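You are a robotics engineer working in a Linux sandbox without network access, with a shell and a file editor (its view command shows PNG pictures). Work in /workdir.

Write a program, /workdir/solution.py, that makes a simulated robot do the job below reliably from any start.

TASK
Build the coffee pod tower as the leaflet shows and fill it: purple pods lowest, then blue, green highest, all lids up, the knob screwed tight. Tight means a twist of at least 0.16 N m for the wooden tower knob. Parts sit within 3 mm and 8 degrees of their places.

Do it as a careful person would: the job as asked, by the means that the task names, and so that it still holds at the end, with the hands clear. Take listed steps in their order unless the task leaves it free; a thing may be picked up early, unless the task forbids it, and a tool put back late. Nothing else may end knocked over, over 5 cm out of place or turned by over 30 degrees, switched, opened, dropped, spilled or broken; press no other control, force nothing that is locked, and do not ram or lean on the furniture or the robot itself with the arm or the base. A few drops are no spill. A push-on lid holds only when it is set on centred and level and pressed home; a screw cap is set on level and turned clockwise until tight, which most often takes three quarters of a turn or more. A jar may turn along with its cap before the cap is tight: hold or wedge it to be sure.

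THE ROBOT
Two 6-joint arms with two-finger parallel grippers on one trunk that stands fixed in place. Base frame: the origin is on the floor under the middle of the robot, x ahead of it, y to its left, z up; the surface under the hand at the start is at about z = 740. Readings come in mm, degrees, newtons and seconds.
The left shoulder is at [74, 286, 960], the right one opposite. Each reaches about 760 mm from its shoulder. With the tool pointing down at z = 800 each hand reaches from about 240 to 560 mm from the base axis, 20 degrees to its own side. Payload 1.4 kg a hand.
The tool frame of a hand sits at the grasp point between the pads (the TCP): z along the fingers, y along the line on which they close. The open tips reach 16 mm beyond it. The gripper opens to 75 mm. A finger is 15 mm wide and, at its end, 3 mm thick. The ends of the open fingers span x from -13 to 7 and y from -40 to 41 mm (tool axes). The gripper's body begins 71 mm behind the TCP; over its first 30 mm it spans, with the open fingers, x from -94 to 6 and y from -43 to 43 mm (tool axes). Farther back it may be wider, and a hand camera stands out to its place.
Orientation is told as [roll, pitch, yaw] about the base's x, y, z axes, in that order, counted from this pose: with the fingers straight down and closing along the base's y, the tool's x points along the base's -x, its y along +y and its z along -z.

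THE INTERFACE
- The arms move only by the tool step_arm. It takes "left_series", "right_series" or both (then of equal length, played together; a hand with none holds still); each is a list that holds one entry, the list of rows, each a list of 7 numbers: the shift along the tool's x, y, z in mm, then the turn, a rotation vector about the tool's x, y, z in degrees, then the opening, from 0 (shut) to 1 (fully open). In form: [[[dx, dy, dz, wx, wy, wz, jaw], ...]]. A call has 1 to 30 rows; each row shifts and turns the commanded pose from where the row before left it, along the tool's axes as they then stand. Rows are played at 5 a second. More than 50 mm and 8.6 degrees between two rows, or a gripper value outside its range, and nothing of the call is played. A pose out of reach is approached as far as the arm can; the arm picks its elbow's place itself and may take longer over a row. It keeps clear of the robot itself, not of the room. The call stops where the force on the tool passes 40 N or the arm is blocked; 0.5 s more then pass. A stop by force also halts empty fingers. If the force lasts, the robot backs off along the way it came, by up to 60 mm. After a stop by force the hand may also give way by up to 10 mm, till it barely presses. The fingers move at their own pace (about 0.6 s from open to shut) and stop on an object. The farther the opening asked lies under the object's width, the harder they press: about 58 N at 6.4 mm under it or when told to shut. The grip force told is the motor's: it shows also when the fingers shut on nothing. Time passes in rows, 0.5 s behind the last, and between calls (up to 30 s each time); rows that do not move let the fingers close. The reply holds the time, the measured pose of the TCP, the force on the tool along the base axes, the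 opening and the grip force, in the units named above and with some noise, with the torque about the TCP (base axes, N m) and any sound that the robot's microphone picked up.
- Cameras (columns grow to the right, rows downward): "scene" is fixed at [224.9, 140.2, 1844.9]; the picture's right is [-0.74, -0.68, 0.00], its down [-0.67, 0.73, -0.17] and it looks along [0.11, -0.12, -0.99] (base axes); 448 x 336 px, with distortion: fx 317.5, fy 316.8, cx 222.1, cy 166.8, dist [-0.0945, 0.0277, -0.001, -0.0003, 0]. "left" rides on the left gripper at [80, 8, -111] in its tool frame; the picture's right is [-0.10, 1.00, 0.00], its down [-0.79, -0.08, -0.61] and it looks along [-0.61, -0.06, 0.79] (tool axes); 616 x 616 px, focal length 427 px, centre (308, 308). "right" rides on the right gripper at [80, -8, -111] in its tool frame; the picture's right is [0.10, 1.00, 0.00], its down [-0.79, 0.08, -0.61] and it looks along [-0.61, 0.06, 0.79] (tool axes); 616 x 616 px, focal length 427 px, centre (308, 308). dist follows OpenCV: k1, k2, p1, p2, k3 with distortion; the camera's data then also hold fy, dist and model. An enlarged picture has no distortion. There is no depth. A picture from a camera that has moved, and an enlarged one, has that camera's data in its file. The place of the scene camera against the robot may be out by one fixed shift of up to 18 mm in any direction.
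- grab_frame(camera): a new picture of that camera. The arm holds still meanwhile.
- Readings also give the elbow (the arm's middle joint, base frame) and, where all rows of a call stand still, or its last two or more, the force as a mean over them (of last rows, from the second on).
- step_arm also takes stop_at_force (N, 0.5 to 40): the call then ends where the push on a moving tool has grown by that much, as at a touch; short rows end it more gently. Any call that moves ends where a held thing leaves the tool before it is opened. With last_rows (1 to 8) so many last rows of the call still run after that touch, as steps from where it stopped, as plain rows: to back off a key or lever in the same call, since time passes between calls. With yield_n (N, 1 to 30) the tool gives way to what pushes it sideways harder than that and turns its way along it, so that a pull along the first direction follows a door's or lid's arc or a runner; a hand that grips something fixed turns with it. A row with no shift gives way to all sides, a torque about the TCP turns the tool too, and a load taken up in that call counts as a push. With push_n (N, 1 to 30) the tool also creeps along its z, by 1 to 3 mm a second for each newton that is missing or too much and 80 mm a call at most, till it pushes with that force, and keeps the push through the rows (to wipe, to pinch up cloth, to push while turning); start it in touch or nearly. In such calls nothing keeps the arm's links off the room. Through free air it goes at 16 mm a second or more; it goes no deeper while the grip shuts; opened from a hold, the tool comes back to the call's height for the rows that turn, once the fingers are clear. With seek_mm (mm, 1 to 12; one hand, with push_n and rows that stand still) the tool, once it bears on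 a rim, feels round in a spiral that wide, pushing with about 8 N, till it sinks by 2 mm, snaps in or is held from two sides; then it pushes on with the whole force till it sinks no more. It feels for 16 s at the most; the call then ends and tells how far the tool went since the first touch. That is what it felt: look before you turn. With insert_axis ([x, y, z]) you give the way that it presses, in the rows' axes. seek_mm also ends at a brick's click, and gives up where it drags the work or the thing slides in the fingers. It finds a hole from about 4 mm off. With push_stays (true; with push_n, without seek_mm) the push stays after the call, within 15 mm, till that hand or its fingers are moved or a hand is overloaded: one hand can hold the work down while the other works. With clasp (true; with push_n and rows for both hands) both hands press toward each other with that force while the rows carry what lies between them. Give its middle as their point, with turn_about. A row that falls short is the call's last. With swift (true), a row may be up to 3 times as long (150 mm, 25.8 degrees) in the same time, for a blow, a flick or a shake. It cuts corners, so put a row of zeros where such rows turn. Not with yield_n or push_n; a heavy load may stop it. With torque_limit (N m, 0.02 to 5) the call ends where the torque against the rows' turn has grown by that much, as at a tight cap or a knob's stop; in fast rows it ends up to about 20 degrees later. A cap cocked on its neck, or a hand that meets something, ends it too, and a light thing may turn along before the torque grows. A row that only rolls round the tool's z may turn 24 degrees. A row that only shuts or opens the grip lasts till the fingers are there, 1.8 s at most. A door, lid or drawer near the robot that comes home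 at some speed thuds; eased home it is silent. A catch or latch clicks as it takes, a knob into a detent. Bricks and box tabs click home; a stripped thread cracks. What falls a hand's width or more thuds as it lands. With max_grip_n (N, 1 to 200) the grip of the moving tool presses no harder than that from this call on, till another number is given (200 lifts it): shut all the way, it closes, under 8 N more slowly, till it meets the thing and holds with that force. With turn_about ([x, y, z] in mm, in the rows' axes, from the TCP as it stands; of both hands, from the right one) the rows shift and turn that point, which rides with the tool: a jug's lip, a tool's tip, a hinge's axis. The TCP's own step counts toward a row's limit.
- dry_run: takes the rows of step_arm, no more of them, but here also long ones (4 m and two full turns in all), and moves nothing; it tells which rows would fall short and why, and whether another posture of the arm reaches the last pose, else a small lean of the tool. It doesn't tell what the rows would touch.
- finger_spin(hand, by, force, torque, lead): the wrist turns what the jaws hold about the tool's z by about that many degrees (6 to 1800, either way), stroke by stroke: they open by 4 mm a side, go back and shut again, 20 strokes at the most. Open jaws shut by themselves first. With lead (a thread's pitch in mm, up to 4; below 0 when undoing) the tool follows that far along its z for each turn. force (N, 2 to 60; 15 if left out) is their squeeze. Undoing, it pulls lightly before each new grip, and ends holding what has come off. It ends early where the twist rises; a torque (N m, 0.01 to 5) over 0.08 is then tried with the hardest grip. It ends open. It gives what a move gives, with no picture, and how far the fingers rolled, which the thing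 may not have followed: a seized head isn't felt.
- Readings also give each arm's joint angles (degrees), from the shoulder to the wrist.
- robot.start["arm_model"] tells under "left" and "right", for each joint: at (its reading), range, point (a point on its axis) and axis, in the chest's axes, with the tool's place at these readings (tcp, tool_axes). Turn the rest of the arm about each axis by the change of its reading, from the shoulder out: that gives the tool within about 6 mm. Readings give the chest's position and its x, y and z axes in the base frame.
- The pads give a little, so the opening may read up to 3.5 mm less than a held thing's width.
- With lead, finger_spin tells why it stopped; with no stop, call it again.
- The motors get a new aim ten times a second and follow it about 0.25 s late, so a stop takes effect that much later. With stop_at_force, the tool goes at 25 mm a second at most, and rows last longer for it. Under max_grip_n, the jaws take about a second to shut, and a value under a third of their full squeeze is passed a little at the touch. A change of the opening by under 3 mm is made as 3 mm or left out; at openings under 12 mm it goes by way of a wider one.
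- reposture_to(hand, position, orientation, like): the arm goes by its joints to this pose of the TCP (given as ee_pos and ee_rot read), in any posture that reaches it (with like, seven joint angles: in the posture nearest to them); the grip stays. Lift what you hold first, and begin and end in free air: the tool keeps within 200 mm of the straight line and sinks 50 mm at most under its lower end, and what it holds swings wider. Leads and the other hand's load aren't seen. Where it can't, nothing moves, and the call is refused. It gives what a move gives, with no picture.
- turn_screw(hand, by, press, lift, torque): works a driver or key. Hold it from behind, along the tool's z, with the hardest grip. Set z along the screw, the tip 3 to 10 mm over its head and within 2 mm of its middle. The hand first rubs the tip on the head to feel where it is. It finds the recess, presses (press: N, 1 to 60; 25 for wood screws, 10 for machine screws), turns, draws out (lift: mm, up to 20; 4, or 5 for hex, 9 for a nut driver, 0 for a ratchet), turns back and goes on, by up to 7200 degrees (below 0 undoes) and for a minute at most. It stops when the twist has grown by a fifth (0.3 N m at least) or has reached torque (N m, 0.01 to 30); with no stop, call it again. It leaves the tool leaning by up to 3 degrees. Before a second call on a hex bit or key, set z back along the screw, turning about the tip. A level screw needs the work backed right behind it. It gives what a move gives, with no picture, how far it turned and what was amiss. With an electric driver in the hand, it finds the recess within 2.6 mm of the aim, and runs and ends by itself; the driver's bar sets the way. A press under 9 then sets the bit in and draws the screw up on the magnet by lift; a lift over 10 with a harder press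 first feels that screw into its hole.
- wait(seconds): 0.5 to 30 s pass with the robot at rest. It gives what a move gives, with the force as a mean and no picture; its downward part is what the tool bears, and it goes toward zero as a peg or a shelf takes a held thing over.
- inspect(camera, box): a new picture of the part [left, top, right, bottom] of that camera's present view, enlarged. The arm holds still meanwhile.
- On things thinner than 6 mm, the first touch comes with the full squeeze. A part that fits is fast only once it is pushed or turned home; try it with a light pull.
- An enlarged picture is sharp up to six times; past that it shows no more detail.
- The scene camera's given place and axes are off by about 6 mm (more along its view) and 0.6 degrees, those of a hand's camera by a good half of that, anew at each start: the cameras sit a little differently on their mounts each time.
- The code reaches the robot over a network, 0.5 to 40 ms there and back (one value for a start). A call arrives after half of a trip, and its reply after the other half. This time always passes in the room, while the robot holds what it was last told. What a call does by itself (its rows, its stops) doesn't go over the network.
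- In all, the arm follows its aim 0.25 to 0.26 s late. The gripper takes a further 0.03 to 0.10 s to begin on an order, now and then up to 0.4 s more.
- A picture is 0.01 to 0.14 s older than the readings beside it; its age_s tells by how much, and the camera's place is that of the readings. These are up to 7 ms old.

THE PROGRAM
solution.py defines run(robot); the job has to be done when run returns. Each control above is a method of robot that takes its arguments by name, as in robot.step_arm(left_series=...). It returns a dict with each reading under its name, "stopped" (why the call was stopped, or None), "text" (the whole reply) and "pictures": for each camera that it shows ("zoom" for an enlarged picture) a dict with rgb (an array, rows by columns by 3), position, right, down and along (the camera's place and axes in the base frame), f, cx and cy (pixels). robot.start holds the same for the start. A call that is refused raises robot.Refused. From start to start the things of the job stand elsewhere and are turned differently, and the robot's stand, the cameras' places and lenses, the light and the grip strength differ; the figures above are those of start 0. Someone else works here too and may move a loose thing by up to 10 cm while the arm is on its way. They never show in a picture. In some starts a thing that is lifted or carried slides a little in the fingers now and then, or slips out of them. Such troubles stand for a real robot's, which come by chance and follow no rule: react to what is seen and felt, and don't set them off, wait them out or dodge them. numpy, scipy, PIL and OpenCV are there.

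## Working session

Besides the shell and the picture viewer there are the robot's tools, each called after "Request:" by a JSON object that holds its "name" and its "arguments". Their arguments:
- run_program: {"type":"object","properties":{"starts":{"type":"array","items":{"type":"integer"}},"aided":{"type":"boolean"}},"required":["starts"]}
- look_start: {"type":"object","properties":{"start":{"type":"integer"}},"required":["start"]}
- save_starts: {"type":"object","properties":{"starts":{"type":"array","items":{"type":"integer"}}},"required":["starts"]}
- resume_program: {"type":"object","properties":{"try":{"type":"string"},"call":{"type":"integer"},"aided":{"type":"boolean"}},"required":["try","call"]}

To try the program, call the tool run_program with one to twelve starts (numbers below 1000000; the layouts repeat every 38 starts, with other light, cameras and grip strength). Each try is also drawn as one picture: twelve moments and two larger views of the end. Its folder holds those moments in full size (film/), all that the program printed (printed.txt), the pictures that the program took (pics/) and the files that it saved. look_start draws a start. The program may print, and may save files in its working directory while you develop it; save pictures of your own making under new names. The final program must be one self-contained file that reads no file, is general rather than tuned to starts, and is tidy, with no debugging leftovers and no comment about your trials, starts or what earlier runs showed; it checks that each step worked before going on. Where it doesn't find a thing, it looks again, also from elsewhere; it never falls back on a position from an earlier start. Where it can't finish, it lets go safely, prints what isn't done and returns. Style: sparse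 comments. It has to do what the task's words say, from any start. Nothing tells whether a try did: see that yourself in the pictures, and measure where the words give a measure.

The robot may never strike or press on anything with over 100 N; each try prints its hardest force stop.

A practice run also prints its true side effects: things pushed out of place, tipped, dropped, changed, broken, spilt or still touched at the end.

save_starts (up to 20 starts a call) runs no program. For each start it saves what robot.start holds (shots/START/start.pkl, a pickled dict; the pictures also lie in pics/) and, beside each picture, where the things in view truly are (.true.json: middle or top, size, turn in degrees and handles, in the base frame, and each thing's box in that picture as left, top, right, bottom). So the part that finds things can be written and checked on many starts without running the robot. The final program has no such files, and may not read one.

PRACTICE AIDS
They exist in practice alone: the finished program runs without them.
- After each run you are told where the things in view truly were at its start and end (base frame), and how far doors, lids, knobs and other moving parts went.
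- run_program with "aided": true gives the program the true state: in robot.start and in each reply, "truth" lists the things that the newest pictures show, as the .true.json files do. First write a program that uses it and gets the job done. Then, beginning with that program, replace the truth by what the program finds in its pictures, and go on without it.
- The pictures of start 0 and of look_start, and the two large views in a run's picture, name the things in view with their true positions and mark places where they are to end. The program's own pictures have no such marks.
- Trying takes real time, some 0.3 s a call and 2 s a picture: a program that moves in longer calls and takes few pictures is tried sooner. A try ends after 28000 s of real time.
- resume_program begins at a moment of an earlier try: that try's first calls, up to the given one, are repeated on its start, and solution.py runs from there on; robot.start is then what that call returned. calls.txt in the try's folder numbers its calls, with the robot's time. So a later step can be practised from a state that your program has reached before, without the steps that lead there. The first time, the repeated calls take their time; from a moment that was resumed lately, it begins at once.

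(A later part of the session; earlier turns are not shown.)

```bash
cd /workdir && cat src/e_map.py
```

```text
STEPS = [name for colour in HUES for name in ('tier', *4 * [f'{colour} pod'], 'sleeve')] + ['washer', 'knob']
PARTS = ['foot'] + STEPS


class Survey:
    """Works out from many pictures both where things stand and how the arms differ from their readings."""

    def __init__(self, arms):
        self.arms, self.views, self.marks = arms, [], []

    def add(self, view):
        """Notes what shows in the view; view.things tells what is expected."""
        found = [thing for kind in SHAPE for thing in view.find(kind)]
        for thing in view.things:
            if not any(thing.same(other) for other in found):
                fitted, seen, share = view.follow(thing, CLOSE[thing.kind])
                if seen > .5 and share > .66:
                    found.append(fitted)
        view.found = [thing.seen_from(view.p, view.R) for thing in found]
        for thing in view.found:
            height = {'tier': RING, 'foot': 12, 'knob': 21}.get(thing.kind, thing.height)
            for p in seats(thing, RING) if thing.kind == 'tier' else [thing.point(height)]:
                self.marks.append((len(self.views), str(thing), height, p / norm(p)))
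        self.views.append(view)

    def review(self):
        """Goes through all the pictures again with the present calibration."""
        views, self.views, self.marks = self.views, [], []
        for view in views:
            self.add(view)

    def rays(self, xs):
        """Origin and direction of each mark's line of sight, with these calibrations."""
        index, _, _, rays = zip(*self.marks)
        p, R = np.zeros((len(self.views), 3)), np.zeros((len(self.views), 3, 3))
        for arm, x in zip(self.arms, xs):
            own = [k for k, view in enumerate(self.views) if view.arm is arm]
            if own:
                p[own], R[own] = arm.eye(np.array([self.views[k].q for k in own]), x)
        return p[list(index)], np.einsum('nij,nj->ni', R[list(index)], np.array(rays))

    def places(self, xs):
        p, d = self.rays(xs)
        z = TABLE + 3 + np.array([mark[2] for mark in self.marks])
        return p + d * ((z - p[:, 2]) / d[:, 2])[:, None]

    def alike(self):
        index, names = (np.array([mark[k] for mark in self.marks]) for k in (0, 1))
        return (names[:, None] == names) & (index[:, None] != index)

    def sides(self):
        return np.array([self.views[mark[0]].arm.side for mark in self.marks])

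    def search(self, pairs, which, values):
        """Tries values for some of the joint offsets, and keeps those with which the pairs of marks agree best."""
        x = np.array([arm.x for arm in self.arms])
        places = self.places(x)
        i, j = np.nonzero(np.triu(self.alike() & pairs & (apart(places[:, None], places[None]) < 130)))
        trials = np.stack(np.meshgrid(*values), -1).reshape(-1, len(values))
        scores = []
        for x[which] in trials:
            places = self.places(x)
            scores.append(np.exp(-(apart(places[i], places[j]) / 10) ** 2).sum() - .02 * np.square(x[which]).sum())
        x[which] = trials[np.argmax(scores)]
        for arm, part in zip(self.arms, x):
            arm.x = part

    def groups(self, within, together):
        """Rows that tell which marks are one and the same point."""
        places = self.places([arm.x for arm in self.arms])
        sides = self.sides()
        near = self.alike() & (apart(places[:, None], places[None]) < within) & (together | (sides[:, None] == sides))
        rows = []
        while near.any():
            k = near.sum(1).argmax()
            row = near[k] | (np.arange(len(near)) == k)
            near[row], near[:, row] = False, False
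            rows.append(row)
        return np.array(rows)

    def adjust(self, within, together=True, sure=False):
        rows = self.groups(within, together)
        group, used = np.nonzero(rows)
        heights = np.array([self.marks[row.argmax()][2] for row in rows])
        levels, doubt = np.full(len(rows), TABLE + 3), np.full(len(rows), 2.)
        prior, spread = np.tile(Arm.PRIOR, 2), np.tile(Arm.SPREAD, 2)
        ranges = norm(self.places([arm.x for arm in self.arms]) - self.rays([arm.x for arm in self.arms])[0], axis=1)[used]
        error = .25 + ranges / 800

        def misses(x):
            p, d = (part[used] for part in self.rays(x.reshape(2, -1)))
            across = np.eye(3) - d[:, :, None] * d[:, None]
            weighed = across / error[:, None, None] ** 2
            A = np.einsum('gn,nij->gij', rows[:, used] & (group == np.arange(len(rows))[:, None]), weighed) + np.outer(UP, UP) / doubt[:, None, None] ** 2
            b = np.zeros((len(rows), 3))
            np.add.at(b, group, np.einsum('nij,nj->ni', weighed, p))
            points = np.linalg.solve(A, (b + UP * ((levels + heights) / doubt ** 2)[:, None])[..., None])[..., 0]
            return np.einsum('nij,nj->ni', across, points[group] - p), points[:, 2] - heights

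        def residuals(x):
            off, bases = misses(x)
            return np.r_[(off / error[:, None]).ravel(), (bases - levels) / doubt, (x - prior) / spread]

        x, plain = np.concatenate([arm.x for arm in self.arms]), error
        for _ in range(4):
            off, bases = misses(x)
            size = norm(off, axis=1) / plain
            error = plain * np.sqrt(1 + (size / max(1.5, 2 * np.median(size))) ** 2)
            if sure:
                levels = np.where(bases > TABLE + 2, TABLE + 4, TABLE)
                doubt = .4 + np.abs(bases - levels) / 2
            x = least_squares(residuals, x, x_scale=spread, max_nfev=3).x
        for arm, part in zip(self.arms, x.reshape(2, -1)):
            arm.x = part

    def calibrate(self):
        if not self.arms[0].fitted:
            sides, wide, narrow = self.sides(), np.arange(-9, 9.1, 1.5), np.arange(-4, 4.1, .5)
            for k, arm in enumerate(self.arms):
                self.search(np.outer(sides == arm.side, sides == arm.side), np.s_[k, 3:6], [(-2.5, 0, 2.5), wide, wide])
            self.adjust(20, False)
            self.search(sides[:, None] != sides, np.s_[:, 0], [narrow, narrow])
            self.adjust(20)
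        self.adjust(12)
        self.adjust(9, sure=True)
        for arm in self.arms:
            arm.fitted = True
        for view in self.views:
            view.settle()

    def things(self):
        """The parts that the newest pictures bear out best."""
        guesses = []
        for view in self.views[::-1]:
            for thing in view.found:
                thing = thing.set_in(view.p, view.R)
                ray = thing.point(thing.height) - view.p
                p = at(view.p + ray * (TABLE + 3 + thing.height - view.p[2]) / ray[2], TABLE + 3)
                if thing.kind == 'foot':
                    p = at(thing.p, TABLE)
                if not any(str(other) == str(thing) and apart(other.p, p) < 14 for other in guesses):
                    guesses.append(Thing(thing.kind, p, turn(2, rad(bearing(thing.R[:, 0]))), thing.colour))
        scores = []
        for thing in guesses:
            shares, places = [], []
            for view in self.views[::-1]:
                view.things = [other for other in guesses if apart(other.p, thing.p) > other.radius + thing.radius]
                if len(shares) < 5 and apart(view.p, thing.p) < 1.6 * (view.p[2] - TABLE):
                    fitted, seen, share = view.follow(thing, LOOSE[thing.kind])
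                    if seen > .5:
                        shares.append(share)
                        if share > .6:
                            places.append(fitted)
            weights = .65 ** np.arange(len(shares))
            scores.append(weights @ shares / (weights.sum() + .3))
            if places:
                thing.take_pose(places[0])
        things = []
        for k in np.argsort(scores)[::-1]:
            thing = guesses[k]
            free = all(apart(thing.p, other.p) > .7 * (thing.radius + other.radius) for other in things)
            if scores[k] > .33 and free and [str(other) for other in things].count(str(thing)) < PARTS.count(str(thing)):
                things.append(thing)
        return things


class Ground:
    """Finds the two square trays by their colours."""
    STEP, HALF, RIM = 4., 173., 8.

    def __init__(self, views, things):
        low, high = at(AREA[0], TABLE + 2), at(AREA[1], TABLE + 2)
        layers = {}
        for view in views:
            for thing in things:
                view.hide(thing.skin() if thing.kind != 'foot' else thing.p + thing.radius * ROUND, 5)
            image, valid = view.flat(low, high, self.STEP)
            view.settle()
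            layers.setdefault(view.arm, []).append(np.ma.array(np.diff(np.log(image + 8)), mask=~np.dstack([valid, valid])))
        left, right = (np.ma.median(np.ma.array(stack), 0) for stack in layers.values())
        right += np.ma.median((left - right).reshape(-1, 2), 0).filled(0)
        tint = np.ma.mean(np.ma.array([left, right]), 0)
        self.points = low + self.STEP * np.stack([*np.indices(tint.shape[:2])[::-1], np.zeros(tint.shape[:2])], -1)
        outside = np.array([apart(self.points, thing.p) - thing.radius for thing in things])
        misses = []
        for kind in ('pod', 'tier', 'foot'):
            around = outside[[thing.kind == kind for thing in things]].min(0)
            misses.append(norm(tint.data - np.ma.median(tint[(around > 4) & (around < 14)], 0).data, axis=2))
        sort = np.where(np.min(misses, 0) < .15, np.argmin(misses, 0), 2)
        known = ~tint.mask[..., 0]
        self.trays = [self.square(np.float32(known * ((sort == k) - .4)), np.median([thing.p for thing in things if thing.kind == kind], 0))
                      for k, kind in enumerate(('pod', 'tier'))]
        self.front, self.back = (np.min([p[0] for p, _ in self.trays]) + d for d in (-self.HALF, self.HALF))

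    def square(self, member, near):
        offsets = self.STEP * np.moveaxis(np.indices((111, 111))[::-1] - 55, 0, -1)
        turns = turn(2, rad(np.arange(-8, 8.1)))[:, :2, :2]
        scores = []
        for R in turns:
            out = np.abs(offsets @ R).max(-1) - self.HALF
            scores.append(cv2.filter2D(member, -1, -np.tanh(out / 3) * np.exp(-(out / 25) ** 2)) * (apart(self.points, near) < 150))
        k, row, column = np.unravel_index(np.argmax(scores), np.shape(scores))
        return self.points[row, column, :2], turns[k]

    def outside(self, p):
        """How far p lies outside the nearer tray."""
        return np.min([np.abs((p[..., :2] - middle) @ R).max(-1) for middle, R in self.trays], 0) - self.HALF

    def level(self, p):
        return TABLE + 4 * (self.outside(p) < 0)

    def rim(self, p):
        return np.abs(self.outside(p) + self.RIM / 2) - self.RIM / 2

    def room(self, p):
        """Radius of the level ground round p, on a tray or between the two."""
        (right, _), (left, _) = self.trays
        between = np.min([p[..., 0] - self.front + 20, self.back - p[..., 0], p[..., 1] - right[1], left[1] - p[..., 1]], 0)
        return np.where(self.outside(p) < 0, self.rim(p), np.minimum(self.rim(p), between))
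```

```bash
cd /workdir && head -c 29000 src/f_job.py
```

```text
# How a part is held: the height on it, the tool's point there, opening, force, the part's width and the tool's tilts.
Grasp = namedtuple('Grasp', 'height point opening force width tilts')
GRASP = {
    'pod': Grasp(43, (-2, 0, 0), 64, 12, 49.6, (0, -10, -20, -30, -40)),
    'sleeve': Grasp(33, (0, 0, 5), 36, 15, 19.1, (-20, -30, -40)),
    'washer': Grasp(2.5, (1.5, 0, 13), 44, 15, 24.8, (0, -10, -20)),
    'knob': Grasp(21, (1, 0, 4), 54, 30, 33.8, (0, -10, -20)),
    'tier': Grasp(2, (7, 0, 16), 56, 200, 44.2, (-40,)),
}
Plan = namedtuple('Plan', 'cost arm thing hold index')
YAWS = np.arange(-180, 180, 10.)
HOVER, TIP, POST = 50., TABLE + 222, 9.9
# Bearing, radius, twist and tilt of the first pictures, all taken from above the post.
SURVEY = [(-25, 280, 0, 0), (-52, 290, -12, 0), (-48, 400, 25, -18), (-15, 400, -25, -18), (-25, 220, 35, 5),
          (5, 280, 0, 0), (15, 400, 20, -18), (35, 300, -40, 0), (15, 220, 10, 5), (58, 250, 0, 2)]
ANGLES = [(-105, 0), (-60, 0), (-45, -30), (0, -40), (45, -30), (0, 20), (60, 0), (105, 0)]


def grips(thing):
    """Sets of stances from which the thing can be taken; within a set it comes to sit alike in the hand."""
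    grasp = GRASP[thing.kind]
    if thing.kind == 'tier':
        rings = seats(thing, grasp.height)
        yaws = bearing(thing.p - rings) + np.arange(-45, 46, 15)[:, None]
        return [stances(rings + 2.5 * heading(yaw), grasp.point, yaw, tilt) for yaw in yaws for tilt in grasp.tilts]
    return [stances(thing.point(grasp.height), grasp.point, YAWS, tilt) for tilt in grasp.tilts]


def landings(load, target):
    """Stances that bring the load to the target."""
    tilt = deg(np.arctan2(load.R[0, 2], -load.R[2, 2]))
    if load.kind == 'tier':
        return stances(target.p, load.p, bearing(target.R[:, 0]) - bearing(aim(0, tilt) @ load.R[:, 0]) + np.arange(0, 360, 90), tilt)
    return stances(target.p, load.p, YAWS, tilt)


class Job:
    def __init__(self, robot):
        self.robot = robot
        self.arms = self.left, self.right = [Planner(robot, name) for name in ('left', 'right')]
        self.loose, self.tower, self.lost = [], [], []
        self.ground = self.site = None
        self.out = list(self.arms)
        self.tries = 0
        self.rng = np.random.default_rng(0)

    # What is known

    def foot(self):
        return next((thing for thing in self.tower + self.loose if thing.kind == 'foot'), None)

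    def solids(self, but=None):
        solids = [solid for thing in self.tower + self.loose if thing is not but for solid in thing.solids()]
        return solids if self.foot() else solids + [(*AREA.mean(0), 900, TIP - 4)]

    def missing(self):
        return Counter(PARTS) - Counter(str(thing) for thing in self.tower + self.loose + [arm.load for arm in self.arms])

    def top(self):
        """The highest tier, or the foot, with what stands on it."""
        return self.tower[max(k for k, thing in enumerate(self.tower) if thing.kind in ('foot', 'tier')):]

    def threaded(self, thing):
        return bool(self.tower) and apart(thing.p, self.tower[0].p) < 12

    def places(self, kind):
        """Where the next part of this kind belongs."""
        top, foot = self.top(), self.tower[0]
        if kind == 'pod':
            return [Thing(kind, p) for p in seats(top[0], 2.7) if all(apart(p, thing.p) > 20 for thing in top)]
        below = [thing for thing in top if thing.kind != 'pod'][-1]
        return [Thing(kind, at(foot.p, below.p[2] + (16 if below is foot else below.height)), foot.R)]

    def hinders(self, p, thing):
        """Whether the thing at p would be in the way of the foot or of the work at the tower."""
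        foot = self.foot()
        way = np.linspace(foot.p, foot.p if self.tower else self.site, 15)
        return apart(p[..., None, :], way).min(-1) < foot.radius + thing.radius + (26 if thing.height > 30 else 6)

    # Moving and looking

    def park(self, arm):
        arm.travel(arm.unpolar([65 * arm.side, 200, 1010, 0, 0]), self.solids())
        self.out.remove(arm)

    def move(self, arm, stance):
        for other in [other for other in self.out if other is not arm]:
            self.park(other)
        self.out = [arm]
        arm.travel(stance, self.solids())

    def look(self, arm, p=None, *wishes):
        """A picture from where the arm is, or of the point p."""
        if p is not None:
            self.move(arm, arm.viewpoint(p, self.solids(), *wishes))
        arm.play([], rest=1)
        held = [arm.load.set_in(*arm.tool())] if arm.load else []
        return View(arm, self.robot.grab_frame(camera=arm.name)['pictures'][arm.name], self.tower + self.loose + held)

    def explore(self):
        survey = Survey(self.arms)
        for arm in self.arms:
            arm.anchor()
        for arm in self.arms:
            for angle, radius, twist, tilt in SURVEY:
                self.move(arm, arm.unpolar([angle * arm.side, radius, 1000, twist * arm.side, tilt]))
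                survey.add(self.look(arm))
        survey.calibrate()
        survey.review()
        survey.calibrate()
        self.loose = survey.things()
        self.search('foot', 'tier')
        self.ground = Ground(survey.views, self.loose)
        Planner.rear = self.ground.back + 25
        for arm in self.arms[::-1]:
            things = sorted((thing for thing in self.loose if thing.kind in ('pod', 'tier')), key=lambda thing: abs(apart(thing.p, arm.base) - 340))
            for k, angles in enumerate(ANGLES):
                view = self.look(arm, things[k % 2].point(20), *angles, 210)
                survey.add(view)
                self.refresh(view)
        survey.calibrate()
        self.loose = survey.things()
        self.search(*PARTS)

    def fresh(self, view, name, **where):
        """Things of this name in the view that aren't on the map."""
        found = [thing for thing in view.find(name.split()[-1], **where) if str(thing) == name]
        return [thing for thing in found if not any(thing.same(other) for other in self.tower + self.loose)
                and (not self.ground or thing.p[0] < self.ground.back + 40)]

    def refresh(self, view, wanted=None):
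        """Follows up the loose things in view that have been moved, and the wanted one to the millimetre."""
        for thing in list(self.loose):
            fitted, seen, share = view.follow(thing, CLOSE[thing.kind])
            if seen > .3 and share > .5:
                if thing is wanted:
                    thing.take_pose(fitted)
            elif seen > .5 or thing is wanted:
                view.things.remove(thing)
                found = self.fresh(view, str(thing), near=thing.p, within=130)
                if found:
                    thing.take_pose(min(found, key=lambda other: apart(other.p, thing.p)))
                    thing.take_pose(view.follow(thing, CLOSE[thing.kind])[0])
                elif thing is wanted:
                    self.loose.remove(thing)
                    self.lost.append(thing.p)
                    raise Trouble(f'the {thing} is not where it was')
                view.things.append(thing)

    def search(self, *needed):
        """Looks round the places where things were lost, and all over the table for what is needed."""
        grid = [np.array([x, y, 0.]) for k, x in enumerate((330, 530)) for y in np.arange(-400, 700, 175)[::1 - 2 * k]]
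        points = [p + d for p in self.lost for d in (0, *70 * heading(np.array([0, 120, 240])))]
        close = len(points)
        self.lost = []
        for k, p in enumerate(points + [p + self.rng.uniform(-50, 50, 3) for p in 2 * grid]):
            if not self.missing() or k >= close and not Counter(needed) - Counter(map(str, self.loose)):
                break
            arm = min(self.arms, key=lambda arm: apart(p, arm.base))
            try:
                view = self.look(arm, at(p, TABLE), self.rng.uniform(-45, 45), 0, 270)
            except Trouble:
                continue
            self.refresh(view)
            for name, count in self.missing().items():
                self.loose += self.fresh(view, name)[:count]

    def align(self, view):
        """How far the top of the tower seems shifted in this view; None where it doesn't show well."""
        top = self.top()
        fitted = view.fit(top, (3, 3, 1.5, .05, .05, .3), (7, 4, 2))
        seen, share = np.transpose([view.match(thing) for thing in fitted])
        if seen.sum() > .3 and seen @ share > .45 * seen.sum():
            return fitted[-1].p - top[-1].p

    # Planning

    def entry(self, target):
        """How far above the target a part first meets what takes it."""
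        return TIP - target.p[2] if self.threaded(target) else 9.

    def landing(self, arm, load, targets):
        """Cost, stance and target of the best way to set the load down."""
        ways = []
        for target in targets:
            # The post ends in the hand before a sleeve is down; from there the sleeve slides.
            short = max(TIP - 96 - target.p[2], 0) if load.kind == 'sleeve' and self.threaded(target) else 0
            options = lifted(landings(load, target), short)
            cost, k = arm.rate(options, self.solids(), GRASP[load.kind].opening, self.entry(target) - short + 22)
            ways.append((cost, lifted(options[k], -short), target))
        return min(ways, key=lambda way: way[0])

    def plan(self, thing, targets):
        """The best way to bring the thing to one of the targets with one grip."""
        best, opening = Plan(np.inf, None, thing, 0, 0), GRASP[thing.kind].opening
        for arm in self.arms:
            for hold, options in enumerate(grips(thing)):
                p, R = pose(options)
                tips = np.array([p + R @ [x, y * (opening / 2 + 2), 16] for x in (-5, 7) for y in (-1, 0, 1)])
                rim = np.maximum(self.ground.rim(tips), 4 * (tips[..., 2] - TABLE - 13)).min(0)
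                cost, k = arm.rate(options, self.solids(thing), opening, self.rise(thing), np.clip(8 - rim, 0, None) / 2)
                if cost < best.cost:
                    cost += self.landing(arm, thing.seen_from(*pose(options[k])), targets)[0]
                    if cost < best.cost:
                        best = Plan(cost, arm, thing, hold, k)
        return best

    def rise(self, thing):
        return max(HOVER, self.entry(thing) + 22)

    def spots(self, thing, arms):
        """Free places for the thing that are handy for these arms, the best first."""
        points = self.ground.points[::3, ::3].reshape(-1, 3).copy()
        points[:, 2] = self.ground.level(points)
        free = np.min([apart(points, other.p) - other.radius for other in self.loose + self.tower if other is not thing], 0) - thing.radius
        cost = np.clip(45 - free, 0, None) / 15 + np.clip(170 - apart(points, self.site), 0, None) / 25
        for arm in arms:
            cost += np.square((apart(points, arm.base) - 350) / 120)
        good = (self.ground.room(points) > thing.radius + 8) & (free > 14) & ~self.hinders(points, thing) & (apart(points, thing.p) > 40)
        chosen = []
        for p in points[good][np.argsort(cost[good])]:
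            if len(chosen) < 12 and all(apart(p, other.p) > 35 for other in chosen):
                chosen.append(Thing(thing.kind, p, turn(2, rad(bearing(thing.R[:, 0]))), thing.colour))
        return chosen

    def relay(self, things, targets=None):
        """A plan and a spot by way of which one of the things can get to the targets."""
        for thing in things:
            for spot in self.spots(thing, self.arms):
                if not targets or self.plan(spot, targets).arm:
                    plan = self.plan(thing, [spot])
                    if plan.arm:
                        return plan, spot
        raise Trouble(f'there is no way to move the {things[0]}')

    # Handling

    def holds(self, arm):
        if arm.load and arm.opening() < .6 * GRASP[arm.load.kind].width:
            self.lost.append(arm.load.set_in(*arm.tool()).p)
            arm.load = None
            arm.grip(40)
        return bool(arm.load)

    def take(self, plan):
        _, arm, thing, hold, index = plan
        grasp, planned = GRASP[thing.kind], thing.p
        arm.grip(grasp.opening, 200)
        if thing.kind == 'tier':
            self.refresh(self.look(arm, thing.point(10), 0, -10, 200), thing)
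        if apart(planned, thing.p) < 8:
            self.move(arm, lifted(grips(thing)[hold][index], HOVER))
            arm.trim(1.5, tries=2)
            self.refresh(self.look(arm), thing)
        if apart(planned, thing.p) >= 8:
            raise Trouble(f'the {thing} has been moved')
        p, R = pose(grips(thing)[hold][index])
        arm.go(p + HOVER * UP, R)
        if arm.sink(p, R) > 5:
            arm.go(p + HOVER * UP, R)
            raise Trouble(f'the fingers met something over the {thing}')
        if abs(arm.grip(0, grasp.force) - grasp.width) > 3:
            arm.grip(grasp.opening)
            arm.go(p + HOVER * UP, R)
            raise Trouble(f'the {thing} is not held properly')
        now, axes = arm.tool()
        arm.load = thing.seen_from(now + axes[:, 1] * ((p - now) @ axes[:, 1]), axes)
        self.loose.remove(thing)
        arm.go(p + self.rise(thing) * UP, R, 14)

    def exact(self, arm, target, in_tower):
        """The tool's pose that brings the load to the target, as both show from here."""
        view = self.look(arm)
        p, R = arm.tool()
        held, _, share = view.follow(view.things[-1], (2.5, 2.5, 2.5, 2, 2, 2))
        if share > .3:
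            arm.load = held.seen_from(p, R)
        shift = self.align(view) if in_tower else None
        up = R @ arm.load.R[:, 2]
        R = spin(deg(np.cross(up, target.R[:, 2]))) @ R
        if target.kind == 'tier':
            R = turn(2, rad(wrap(bearing(target.R[:, 0]) - bearing(R @ arm.load.R[:, 0]), 90))) @ R
        return target.p + (0 if shift is None else shift) - R @ arm.load.p, R

    def lower(self, arm, target, p, R):
        """Brings the load down to the target; returns whether it can be let go."""
        entry, kind = self.entry(target), target.kind
        arm.go(p + (entry + 22) * UP, R)
        arm.sink(p + (entry + 4) * UP, R)
        arm.trim()
        if not self.threaded(target):
            return arm.sink(p - .5 * UP, R) < 4.5
        if kind != 'tier':
            end = {'sleeve': max(entry - 96, 0), 'washer': 0, 'knob': 6}[kind]
            return arm.sink(p + (end - .5) * UP, R, 15) < (4.3 if kind == 'knob' else 8)
        if arm.sink(p + (entry - 10) * UP, R) > 5:
            return False
        for twist in (0, 4, -4, 8, -8):
            axes = turn(2, rad(twist)) @ R
            tcp = p + (R - axes) @ arm.load.p
            arm.go(at(tcp, arm.tool(arm.goal)[0][2]), axes, 8)
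            if arm.sink(tcp + (entry - 45) * UP, axes, 6, True) < 3:
                arm.sink(tcp - .5 * UP, axes, 20, True)
                return True
        return False

    def put(self, arm, targets, in_tower=False):
        """Sets the load down at one of the targets, and returns that one."""
        name, opening = str(arm.load), GRASP[arm.load.kind].opening
        cost, stance, target = self.landing(arm, arm.load, targets)
        if np.isinf(cost):
            raise Trouble(f'the {name} cannot be set down')
        rise = self.entry(target) + 22
        self.move(arm, lifted(stance, rise))
        arm.trim(1.5, True, 3)
        p, R = self.exact(arm, target, in_tower)
        p += min(self.tries, 3) * .7 * heading(137. * self.tries)
        down = self.lower(arm, target, p, R)
        if down:
            target = Thing(target.kind, target.p, target.R, arm.load.colour)
            arm.load = None
            arm.grip(opening)
        p1, R = arm.tool(arm.goal)
        arm.go(at(p1, p[2] + rise), R)
        if not down:
            raise Trouble(f'the {name} did not go down')
        return target

    def shelve(self, plan, spot):
        self.take(plan)
        self.loose.append(self.put(plan.arm, [spot]))

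    def unload(self):
        for arm in self.arms:
            if self.holds(arm):
                self.loose.append(self.put(arm, self.spots(arm.load.set_in(*arm.tool()), [arm])))

    def confirm(self, arm, target):
        """Looks whether the part sits in its place, and notes where it is."""
        kind = target.kind
        wishes = [None] * (kind in ('pod', 'washer', 'knob')) + [(0, -10, 220), (45, -10, 220), (-45, -10, 220)]
        self.loose.append(target)
        for wish in wishes:
            view = self.look(arm, target.point(target.height), *wish) if wish else self.look(arm)
            shift = None if kind == 'tier' else self.align(view)
            expected = target.p + (0 if shift is None else shift)
            spread = {'pod': (3, 3, 2, 3, 3, .01), 'tier': (4, 4, 2, .3, .3, 3), 'knob': (2, 2, 5, 3, 3, .01)}.get(kind, (2, 2, 2, .5, .5, .01))
            for dz in np.arange(6 * (kind == 'knob'), self.entry(target), 6):
                fitted, seen, share = view.follow(target.moved(expected + dz * UP), spread)
                if seen > .3 and share > .55:
                    off = fitted.p - expected
                    if kind == 'tier' and abs(off[2]) < 4:
                        for thing in self.tower + [target]:
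                            thing.p = thing.p + at(off, 0)
                        target.R = turn(2, rad(bearing(fitted.R[:, 0])))
                    elif norm(off[:2]) < 3 and abs(off[2]) < (11 if kind == 'knob' else 3) and fitted.lean() < (10 if kind == 'knob' else 6):
                        target.p = target.p + at(off, 0) * (kind == 'pod')
                    else:
                        target.p, target.R = target.p + off, fitted.R
                        raise Trouble(f'the {target} sits wrongly')
                    self.tower.append(self.loose.pop())
                    return
        self.lost.append(self.loose.pop().p)
        raise Trouble(f'the {target} is not in its place')

    # The foot

    def at_post(self, p, twist=0., back=0., tilt=-40.):
        yaw = bearing(p - self.left.base) + twist
        return np.array([*at(p - back * heading(yaw), TIP - 57), yaw, tilt])

    def reach_post(self, foot):
        arm, planned = self.left, foot.p
        arm.grip(44, 200)
        self.move(arm, self.at_post(foot.p, 0, 70, -25))
        self.refresh(self.look(arm), foot)
        if apart(planned, foot.p) > 8:
            raise Trouble('the foot has been moved')
        arm.go(*pose(self.at_post(foot.p, 0, 30)), 12)
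        arm.trim(2, True, 3)
        arm.go(*pose(self.at_post(foot.p)), 12)
        arm.trim(.8)

    def leave_post(self, p):
        self.left.grip(44)
        self.left.go(*pose(self.at_post(p)), 12)
        self.left.go(*pose(self.at_post(p, 0, 70, -25)), 14)

    def carry_foot(self, foot):
        """Takes the foot by its post and sets it down where both arms can work at it."""
        arm = self.left
        self.reach_post(foot)
        try:
            if not POST - 1.5 < arm.grip(0, 200) < 1.5 * POST:
                raise Trouble('the post is not between the fingers')
            start = pose(self.at_post(foot.p))
            arm.go(start[0] + 35 * UP, start[1], 8)
            arm.trim(4, True, 4)
            for p in np.linspace(foot.p, self.site, int(apart(foot.p, self.site) / 45) + 2)[1:]:
                arm.steer(*arm.tool(arm.goal), .5)
                arm.go(*pose(lifted(self.at_post(p), 35)), 10)
            arm.trim(2, True, 3)
            lag = arm.lag
            for part in np.linspace(.8, 0, 5):
                arm.lag = lag * min(2 * part, 1)
                arm.go(*pose(lifted(self.at_post(self.site), max(70 * part - 35, 0))), 3)
        finally:
            foot.p = at(arm.tool()[0], TABLE)
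            self.leave_post(foot.p)

    def feel_post(self, foot):
        """Tells by the post's width in four directions how its faces are turned."""
        arm, yaws, widths = self.left, [], []
        self.reach_post(foot)
        for twist in (-33, -11, 11, 33):
            arm.go(*pose(self.at_post(foot.p, twist)), 14)
            arm.trim(.8)
            widths.append(arm.grip(0, 15))
            yaws.append(bearing(arm.tool()[1][:, 1]))
            arm.grip(30)
        self.leave_post(foot.p)
        angles = np.arange(0, 90, .25)
        misses = POST * np.abs(heading(np.array(yaws) - angles[:, None])).sum(-1) - widths
        best = misses.std(1).argmin()
        if np.abs(misses[best]).max() > 1.2:
            raise Trouble('the post does not feel square')
        foot.R = turn(2, rad(angles[best]))

    def choose_site(self):
        points = self.ground.points.reshape(-1, 3)
        room = self.ground.room(points)
        good = (self.ground.outside(points) > 0) & (room > 82) & (apart(points, self.left.base) > 300)
        if not good.any():
            raise Trouble('there is no room for the tower')
        self.site = at(points[good][np.argmin(points[good, 0] - self.ground.rim(points[good]))], TABLE)

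    # The steps; each tells whether it is done

    def set_foot(self):
        self.unload()
        self.search('foot')
        foot = self.foot()
        if not foot:
            raise Trouble('the foot is not to be found')
        self.refresh(self.look(self.left, foot.point(10), 0, -10, 260), foot)
        strays = [thing for thing in self.loose if thing is not foot and self.hinders(thing.p, thing)]
        if strays:
            self.shelve(*self.relay(strays))
        elif apart(foot.p, self.site) > 14:
            self.carry_foot(foot)
        else:
            self.feel_post(foot)
            self.refresh(self.look(self.left), foot)
            foot.p = self.site = at(foot.p, TABLE)
            self.loose.remove(foot)
            self.tower.append(foot)
        return bool(self.tower)

    def add(self, name):
        targets = self.places(name.split()[-1])
        arm = next((arm for arm in self.arms if self.holds(arm)), None)
        if not arm or str(arm.load) != name or np.isinf(self.landing(arm, arm.load, targets)[0]):
            self.unload()
            self.search(name)
            things = [thing for thing in self.loose if str(thing) == name]
            if not things:
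                raise Trouble(f'no {name} is to be found')
            things = [thing for thing in things if thing.p[2] > TABLE + 12] or things
            plan = min((self.plan(thing, targets) for thing in things), key=lambda plan: plan.cost + apart(plan.thing.p, self.site) / 150)
            if not plan.arm:
                self.shelve(*self.relay(sorted(things, key=lambda thing: apart(thing.p, self.site)), targets))
                return False
            self.take(plan)
            arm = plan.arm
        self.confirm(arm, self.put(arm, targets, True))
        return True

    def tighten(self):
        """Turns the knob clockwise, stroke by stroke, till it is down and twice withstands the twist."""
        arm, knob = self.left, self.tower[-1]
        twists = np.linspace(60, -60, 31)
        arcs = [stances(knob.point(23), (1, 0, 0), bearing(knob.p - arm.base) + twists, tilt) for tilt in (-10, -15, -20, -25)]
        reach = arm.reach(lifted(np.array(arcs), 12))
        k = np.argmax((reach > 4).sum(1))
        arc = arcs[k][reach[k] > 4]
        arm.grip(50, 200)
        self.move(arm, lifted(arc[0], 32))
        height, stops = 7., 0
        for _ in range(45):
            arm.trim(1)
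            view = self.look(arm)
            self.tower.pop()
            shift = self.align(view)
            self.tower.append(knob)
            shift = np.zeros(3) if shift is None else shift
            fitted, _, share = view.follow(knob.moved(knob.p + shift + height * UP), (1, 1, 2, 1, 1, .01))
            if share > .5:
                height = np.clip(fitted.p[2] - knob.p[2] - shift[2], 0, 9)
            if stops >= 2 and height < 2.5:
                arm.go(*pose(lifted(arc[0], 32)))
                return True
            way = arc + [*shift + (height - 4) * UP, 0, 0]
            arm.sink(*pose(way[0]))
            arm.trim()
            if abs(arm.grip(0, 200) - GRASP['knob'].width) > 3:
                arm.grip(50)
                raise Trouble('the knob is not between the fingers')
            try:
                arm.play(arm.solve(*pose(lifted(way[1:], -1))), torque_limit=.25)
                stops = 0
            except Trouble:
                stops += 1
            arm.grip(50)
            done = np.abs(wrap(way[:, 3] - arm.stance()[3])).argmin()
            arm.play(arm.solve(*pose(lifted(way[:done + 1:2][::-1], 4))))
        raise Trouble('the knob does not get tight')

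    def persist(self, step, *what):
        self.tries, self.left.shunned, self.right.shunned = 0, [], []
        for _ in range(14):
            try:
                if step(*what):
                    return
            except (Trouble, self.robot.Refused) as trouble:
                print(f'Trying again: {trouble}')
                self.tries += 1
        raise Trouble('it failed too often')

    def work(self):
        self.explore()
        self.choose_site()
        self.persist(self.set_foot)
        for name in STEPS:
            self.persist(self.add, name)
        self.persist(self.tighten)
        for arm in list(self.out):
            self.park(arm)


def run(robot):
    job = Job(robot)
    try:
        job.work()
    except (Trouble, robot.Refused) as trouble:
        print(f'Not finished ({trouble})')
```

```bash
cd /workdir && cat src/dbg.py mk.sh vw.py off.py t3.py; ls; ls runs; ls runs/021 | head -30; cat runs/021/printed.txt | head -40
```

```text
import pickle, traceback, time
np.set_printoptions(precision=1, suppress=True, linewidth=200)
NAMES = {'pod tower foot': 'foot', 'black tier': 'tier', 'chrome sleeve': 'sleeve'}
class Spy:
    def __init__(s, r): s.r = r; s.start = r.start; s.Refused = r.Refused; s.n = 0; s.f = open('spy.txt', 'w'); s.truth = []; s.pic = None; s.t = 0
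    def note(s, *a):
        s.f.write('## ' + ' '.join(map(str, a)) + '\n'); s.f.flush()
    def __getattr__(s, name):
        def call(**k):
            o = getattr(s.r, name)(**k); s.n += 1; h = 'right' if 'right_series' in k or k.get('hand') == 'right' else 'left'
            rows = k.get(h + '_series', [[]])[0]
            if name == 'grab_frame': s.truth = o.get('truth', []); s.pic = o['pictures'][k['camera']]
            t = f"{s.n} {name} {h[0]} rows {len(rows)} {np.sum(rows,0)[:6] if rows else ''} jaw {rows[-1][6] if rows else 0:.2f} { {a:b for a,b in k.items() if 'series' not in a} or '' }"
            if h + '_ee_pos' in o and name != 'grab_frame':
                s.t = o['time']; a = JOB[0].arms[h == 'right'] if JOB else None
                t += f" t {o['time']} F {o[h+'_force']} T {o[h+'_ft_torque'][2]} open {o[h+'_opening']} {o[h+'_gripper_force']} "
                if a:
                    keep = a.reply; a.reply = o; p, R = a.tool(); a.reply = keep; t += f"p {p} "
                t += str([l for l in o['text'].split('\n') if not l.startswith(('left_', 'right_', 'left joints allow', 'right joints allow', 'chest', 'time', 'stops so'))] or '')
            s.f.write(t + '\n'); s.f.flush(); return o
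        return call
JOB, LOG = [], []
def tup(t): return (t.kind, t.p.copy(), t.R.copy(), t.colour)
def show(x):
    if isinstance(x, Thing): return f'<{x} {x.p} lean {x.lean():.1f} yaw {bearing(x.R[:,0]):.1f}>'
    if isinstance(x, Plan): return f'plan({x.cost:.1f} {x.arm and x.arm.name} {show(x.thing)} {x.arm and x.arm.polar(grips(x.thing)[x.hold][x.index])})'
    if isinstance(x, Arm): return x.name
    if isinstance(x, View): return 'view'
    if isinstance(x, (list, tuple)): return '(' + ', '.join(show(y) for y in x[:6]) + ')'
    if isinstance(x, np.ndarray) and x.shape == (3, 3): return 'R'
    if isinstance(x, (float, np.floating)): return f'{x:.2f}'
    return str(x)
def trace(cls, name, enter=True):
    f = getattr(cls, name)
    def g(self, *a, **k):
        spy = JOB[0].robot
        if enter: spy.note('>', name, show(a))
        try: r = f(self, *a, **k)
        except Exception as e: spy.note('!', name, repr(e)); raise
        if r is not None: spy.note('<', name, show(r))
        return r
    setattr(cls, name, g)
for n in ('take', 'put', 'confirm', 'search', 'carry_foot', 'feel_post', 'add', 'tighten', 'exact', 'lower', 'relay'): trace(Job, n)
trace(Job, 'align', False); trace(Arm, 'sink')
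_look = Job.look
def look(self, arm, *a):
    v = _look(self, arm, *a); spy = self.robot; k = len(LOG)
    LOG.append(dict(n=spy.n, arm=arm.name, q=v.q, opening=v.opening, x=arm.x.copy(), fitted=arm.fitted, mount=arm.mount, base=arm.base, f=spy.pic['f'], truth=spy.truth,
                    things=[tup(t) for t in v.things], tower=len(self.tower), held=bool(arm.load), fits=[]))
    v.log = LOG[-1]; cv2.imwrite(f'v{k:03d}.png', spy.pic['rgb'][..., ::-1]); spy.note('view', k, arm.polar(arm.stance())); return v
Job.look = look
_follow = View.follow
def follow(self, thing, *a):
    r = _follow(self, thing, *a)
    if r[1] > 0 and hasattr(self, 'log') and self.log is LOG[-1]:
        self.log['fits'].append((tup(thing), tup(r[0]), r[1], r[2]))
        if JOB[0].site is not None and (norm(thing.point(thing.height / 2) - self.arm.tool(self.q)[0]) < 75 or thing.p[2] > TABLE + 10 or thing.kind == 'foot' or r[1] > .5 > r[2]):
            JOB[0].robot.note('   follow', show(r[0]), 'moved', r[0].p - thing.p, f'seen {r[1]:.2f} share {r[2]:.2f}')
    return r
View.follow = follow
_persist = Job.persist
def persist(self, step, *what):
    state = dict(n=self.robot.n, step=(step.__name__, what), loose=[tup(t) for t in self.loose], tower=[tup(t) for t in self.tower], site=self.site, ground=self.ground.__dict__, rear=Planner.rear,
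                 out=[a.name for a in self.out], arms=[{k: v for k, v in a.__dict__.items() if k not in ('robot', 'reply', 'load')} for a in self.arms])
    STATES.append(state); self.robot.note('STATE', len(STATES) - 1, state['step'], 'cpu', round(time.process_time()))
    return _persist(self, step, *what)
Job.persist = persist
STATES = []
_run = run
_init = Job.__init__
def init(self, robot):
    _init(self, robot); JOB[:] = [self]
Job.__init__ = init
def run(robot):
    spy = Spy(robot); LOG.clear(); STATES.clear(); JOB.clear()
    try: _run(spy)
    except Exception: traceback.print_exc(); print(traceback.format_exc())
    finally:
        pickle.dump((LOG, STATES), open('log.pkl', 'wb')); print('calls', spy.n, 'views', len(LOG), 'time', spy.t, 'cpu', round(time.process_time()), 'tower', len(JOB[0].tower))
#!/bin/bash
cd /workdir; cat src/a_kin.py src/b_arm.py src/c_plan.py src/d_see.py src/e_map.py src/f_job.py "$@" > solution.py; python -m py_compile solution.py
from off import *
def views(run):
    run=glob.glob(f'/workdir/runs/{run}*')[0]; LOG,ST=pickle.load(open(run+'/log.pkl','rb'))
    def get(k):
        l=LOG[k]; a=Planner.__new__(Planner); a.x=l['x']; a.mount=l['mount']; a.base=l['base']; a.side=np.sign(a.base[1]); a.fitted=l['fitted']; a.name=l['arm']; a.joints=lambda:l['q']; a.opening=lambda:l['opening']
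        v=View(a,dict(rgb=cv2.imread(f'{run}/v{k:03d}.png')[...,::-1],f=l['f'],cx=308,cy=308),[Thing(*t) for t in l['things']]); v.log=l; return v
    return get,LOG,ST
if __name__=='__main__':
    get,LOG,ST=views(sys.argv[1]); ims=[]; ks=list(map(int,sys.argv[2:])); sc=1.5 if len(ks)<=4 else 1
    for k in ks:
        v=get(k); F=v.log['fits']
        im=draw(v,[Thing(*f[1]) for f in F[-25:] if f[3]>.5],sc,col=(0,255,0)); draw(v,[Thing(*f[1]) for f in F[-25:] if f[3]<=.5],sc,im=im); ims.append(im)
    mont(ims,'/workdir/view/m.png',2 if len(ks)<=4 else 3,1,labels=ks)
import pickle,sys,glob,time,os
for f in ('a_kin','b_arm','c_plan','d_see','e_map','f_job'):
    if os.path.exists(f'/workdir/src/{f}.py'): exec(compile(open(f'/workdir/src/{f}.py').read(),f'/workdir/src/{f}.py','exec'))
from mont import mont
np.set_printoptions(precision=2,suppress=True,linewidth=220)
class Rb: pass
def load(path):
    D=pickle.load(open(path,'rb')); r=Rb(); r.start=D['start']; A={h:Planner(r,h) for h in ('left','right')}; V=[]
    for l in D['log']:
        if 'cam' in l:
            if l['cam']=='scene' or l['box'] is not None: continue
            l=dict(arm=l['cam'],reply=l['o'],pic=l['pic'],truth=l['o2']['truth'])
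        a=A[l['arm']]; a.reply=l['reply']; v=View(a,l['pic']); v.truth=l['truth']; V.append(v)
    return D,A,V
def draw(v,things,scale=1.5,rows=430,col=(0,0,255),im=None):
    if im is None: im=cv2.resize(np.uint8(v.image[:rows,:,::-1]*(.6+.4*v.free[:rows,:,None])),None,fx=scale,fy=scale,interpolation=cv2.INTER_CUBIC)
    for t in things:
        P=t.p+contour(t,v.p)[0]@t.R.T
        for uv in v.project(P): cv2.circle(im,tuple(np.int32(np.clip((uv+.5)*scale-.5,-1e4,1e4)*16)),12,col,-1,cv2.LINE_AA,4)
    return im
def survey(path):
    D,A,V=load(path); S=Survey([A['left'],A['right']])
    for v in V: S.add(v)
    return D,A,V,S
def devlog(path,s=0):
    g={}; exec(open('/workdir/src/cal.py').read(),g); r=Rb(); r.start=pickle.load(open(f'/workdir/shots/{s}/start.pkl','rb')); A={}
    for h in ('left','right'):
        a=A[h]=Planner(r,h); x,mp,mR=g['CAL'][s,h]; a.x=np.array(x); a.mount=(np.array(mp),np.array(mR)); a.fitted=True
    V=[]
    for l in pickle.load(open(path,'rb')):
        a=A[l['arm']]; a.joints=lambda l=l:l['q']; a.opening=lambda l=l:l['open']; v=View(a,l['pic']); v.tag=l['tag']; v.truth=l['truth']; v.tool=l['tool']; V.append(v)
    return V
from vw import *
get,LOG,ST=views('021'); ims=[]
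for k,l in enumerate(LOG):
    if l['held'] and l['things'][-1][0]=='tier':
        v=get(k); held=v.things[-1]; foot=v.things[0]
        tf=[t for t in l['truth'] if 'foot' in t['name']]; tt=[t for t in l['truth'] if 'tier' in t['name'] and t['centre'][2]>960]
        print(k,'truth rel',tf and tt and np.subtract(tt[0]['centre'],tf[0]['centre'])[:2],tt and (tt[0]['centre'][2]-11,tt[0]['yaw']%90,tt[0]['tilt']),tf and (tf[0]['centre'],tf[0]['tilt']),'foot',foot.p,'prior',held.p-foot.p)
        d=at(held.p-v.p,0); d/=norm(d); res=[]
        for dd in (-6,-3,0,3,6):
          for dz in (-2,0,2):
            f,seen,share=v.follow(held.moved(held.p+dd*d+dz*UP),(2.5,2.5,2.5,2,2,2),(9,7,4,3,2)); res.append((share,dd,dz,f))
        res.sort(key=lambda r:-r[0])
        for share,dd,dz,f in res[:4]: print('    ',round(share,2),dd,dz,f.p-at(foot.p,0),round(f.lean(),1),round(bearing(f.R[:,0])%90,1))
        ims.append(draw(v,[res[0][3]],1.5,col=(0,255,0)))
mont(ims[:4],'view/m.png',2)
X0.pkl
X7.pkl
__pycache__
an1.py
an2.py
an3.py
an4.py
an5.py
ba0left.pkl
ba0right.pkl
ba7left.pkl
ba7right.pkl
base.py
cand.pkl
fit0.pkl
fit7.pkl
grip_views.pkl
k2.py
kin.py
mk.sh
mont.py
o0.txt
o7.txt
off.py
pics
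prof
runs
shots
solution.py
src
start0
t.py
t2.py
t3.py
view
vis.py
vw.py
002_start1
004_start0
005_start0
006_start0
006_start7
007_start0
008_start0
009_start0
010_start0
011_start0
012_start0
013_start0
014_start0
015_start1
015_start2
015_start3
015_start4
015_start5
015_start6
016_start0
017_start0
018_start0
019_start0
020_start0
021_start1ls: cannot access 'runs/021': No such file or directory
cat: runs/021/printed.txt: No such file or directory
```

```bash
cd /workdir && sed -n 1,460p runs/021/spy.txt | cut -c1-220 | sed -n 190,460p
```

```text
sed: can't read runs/021/spy.txt: No such file or directory
```

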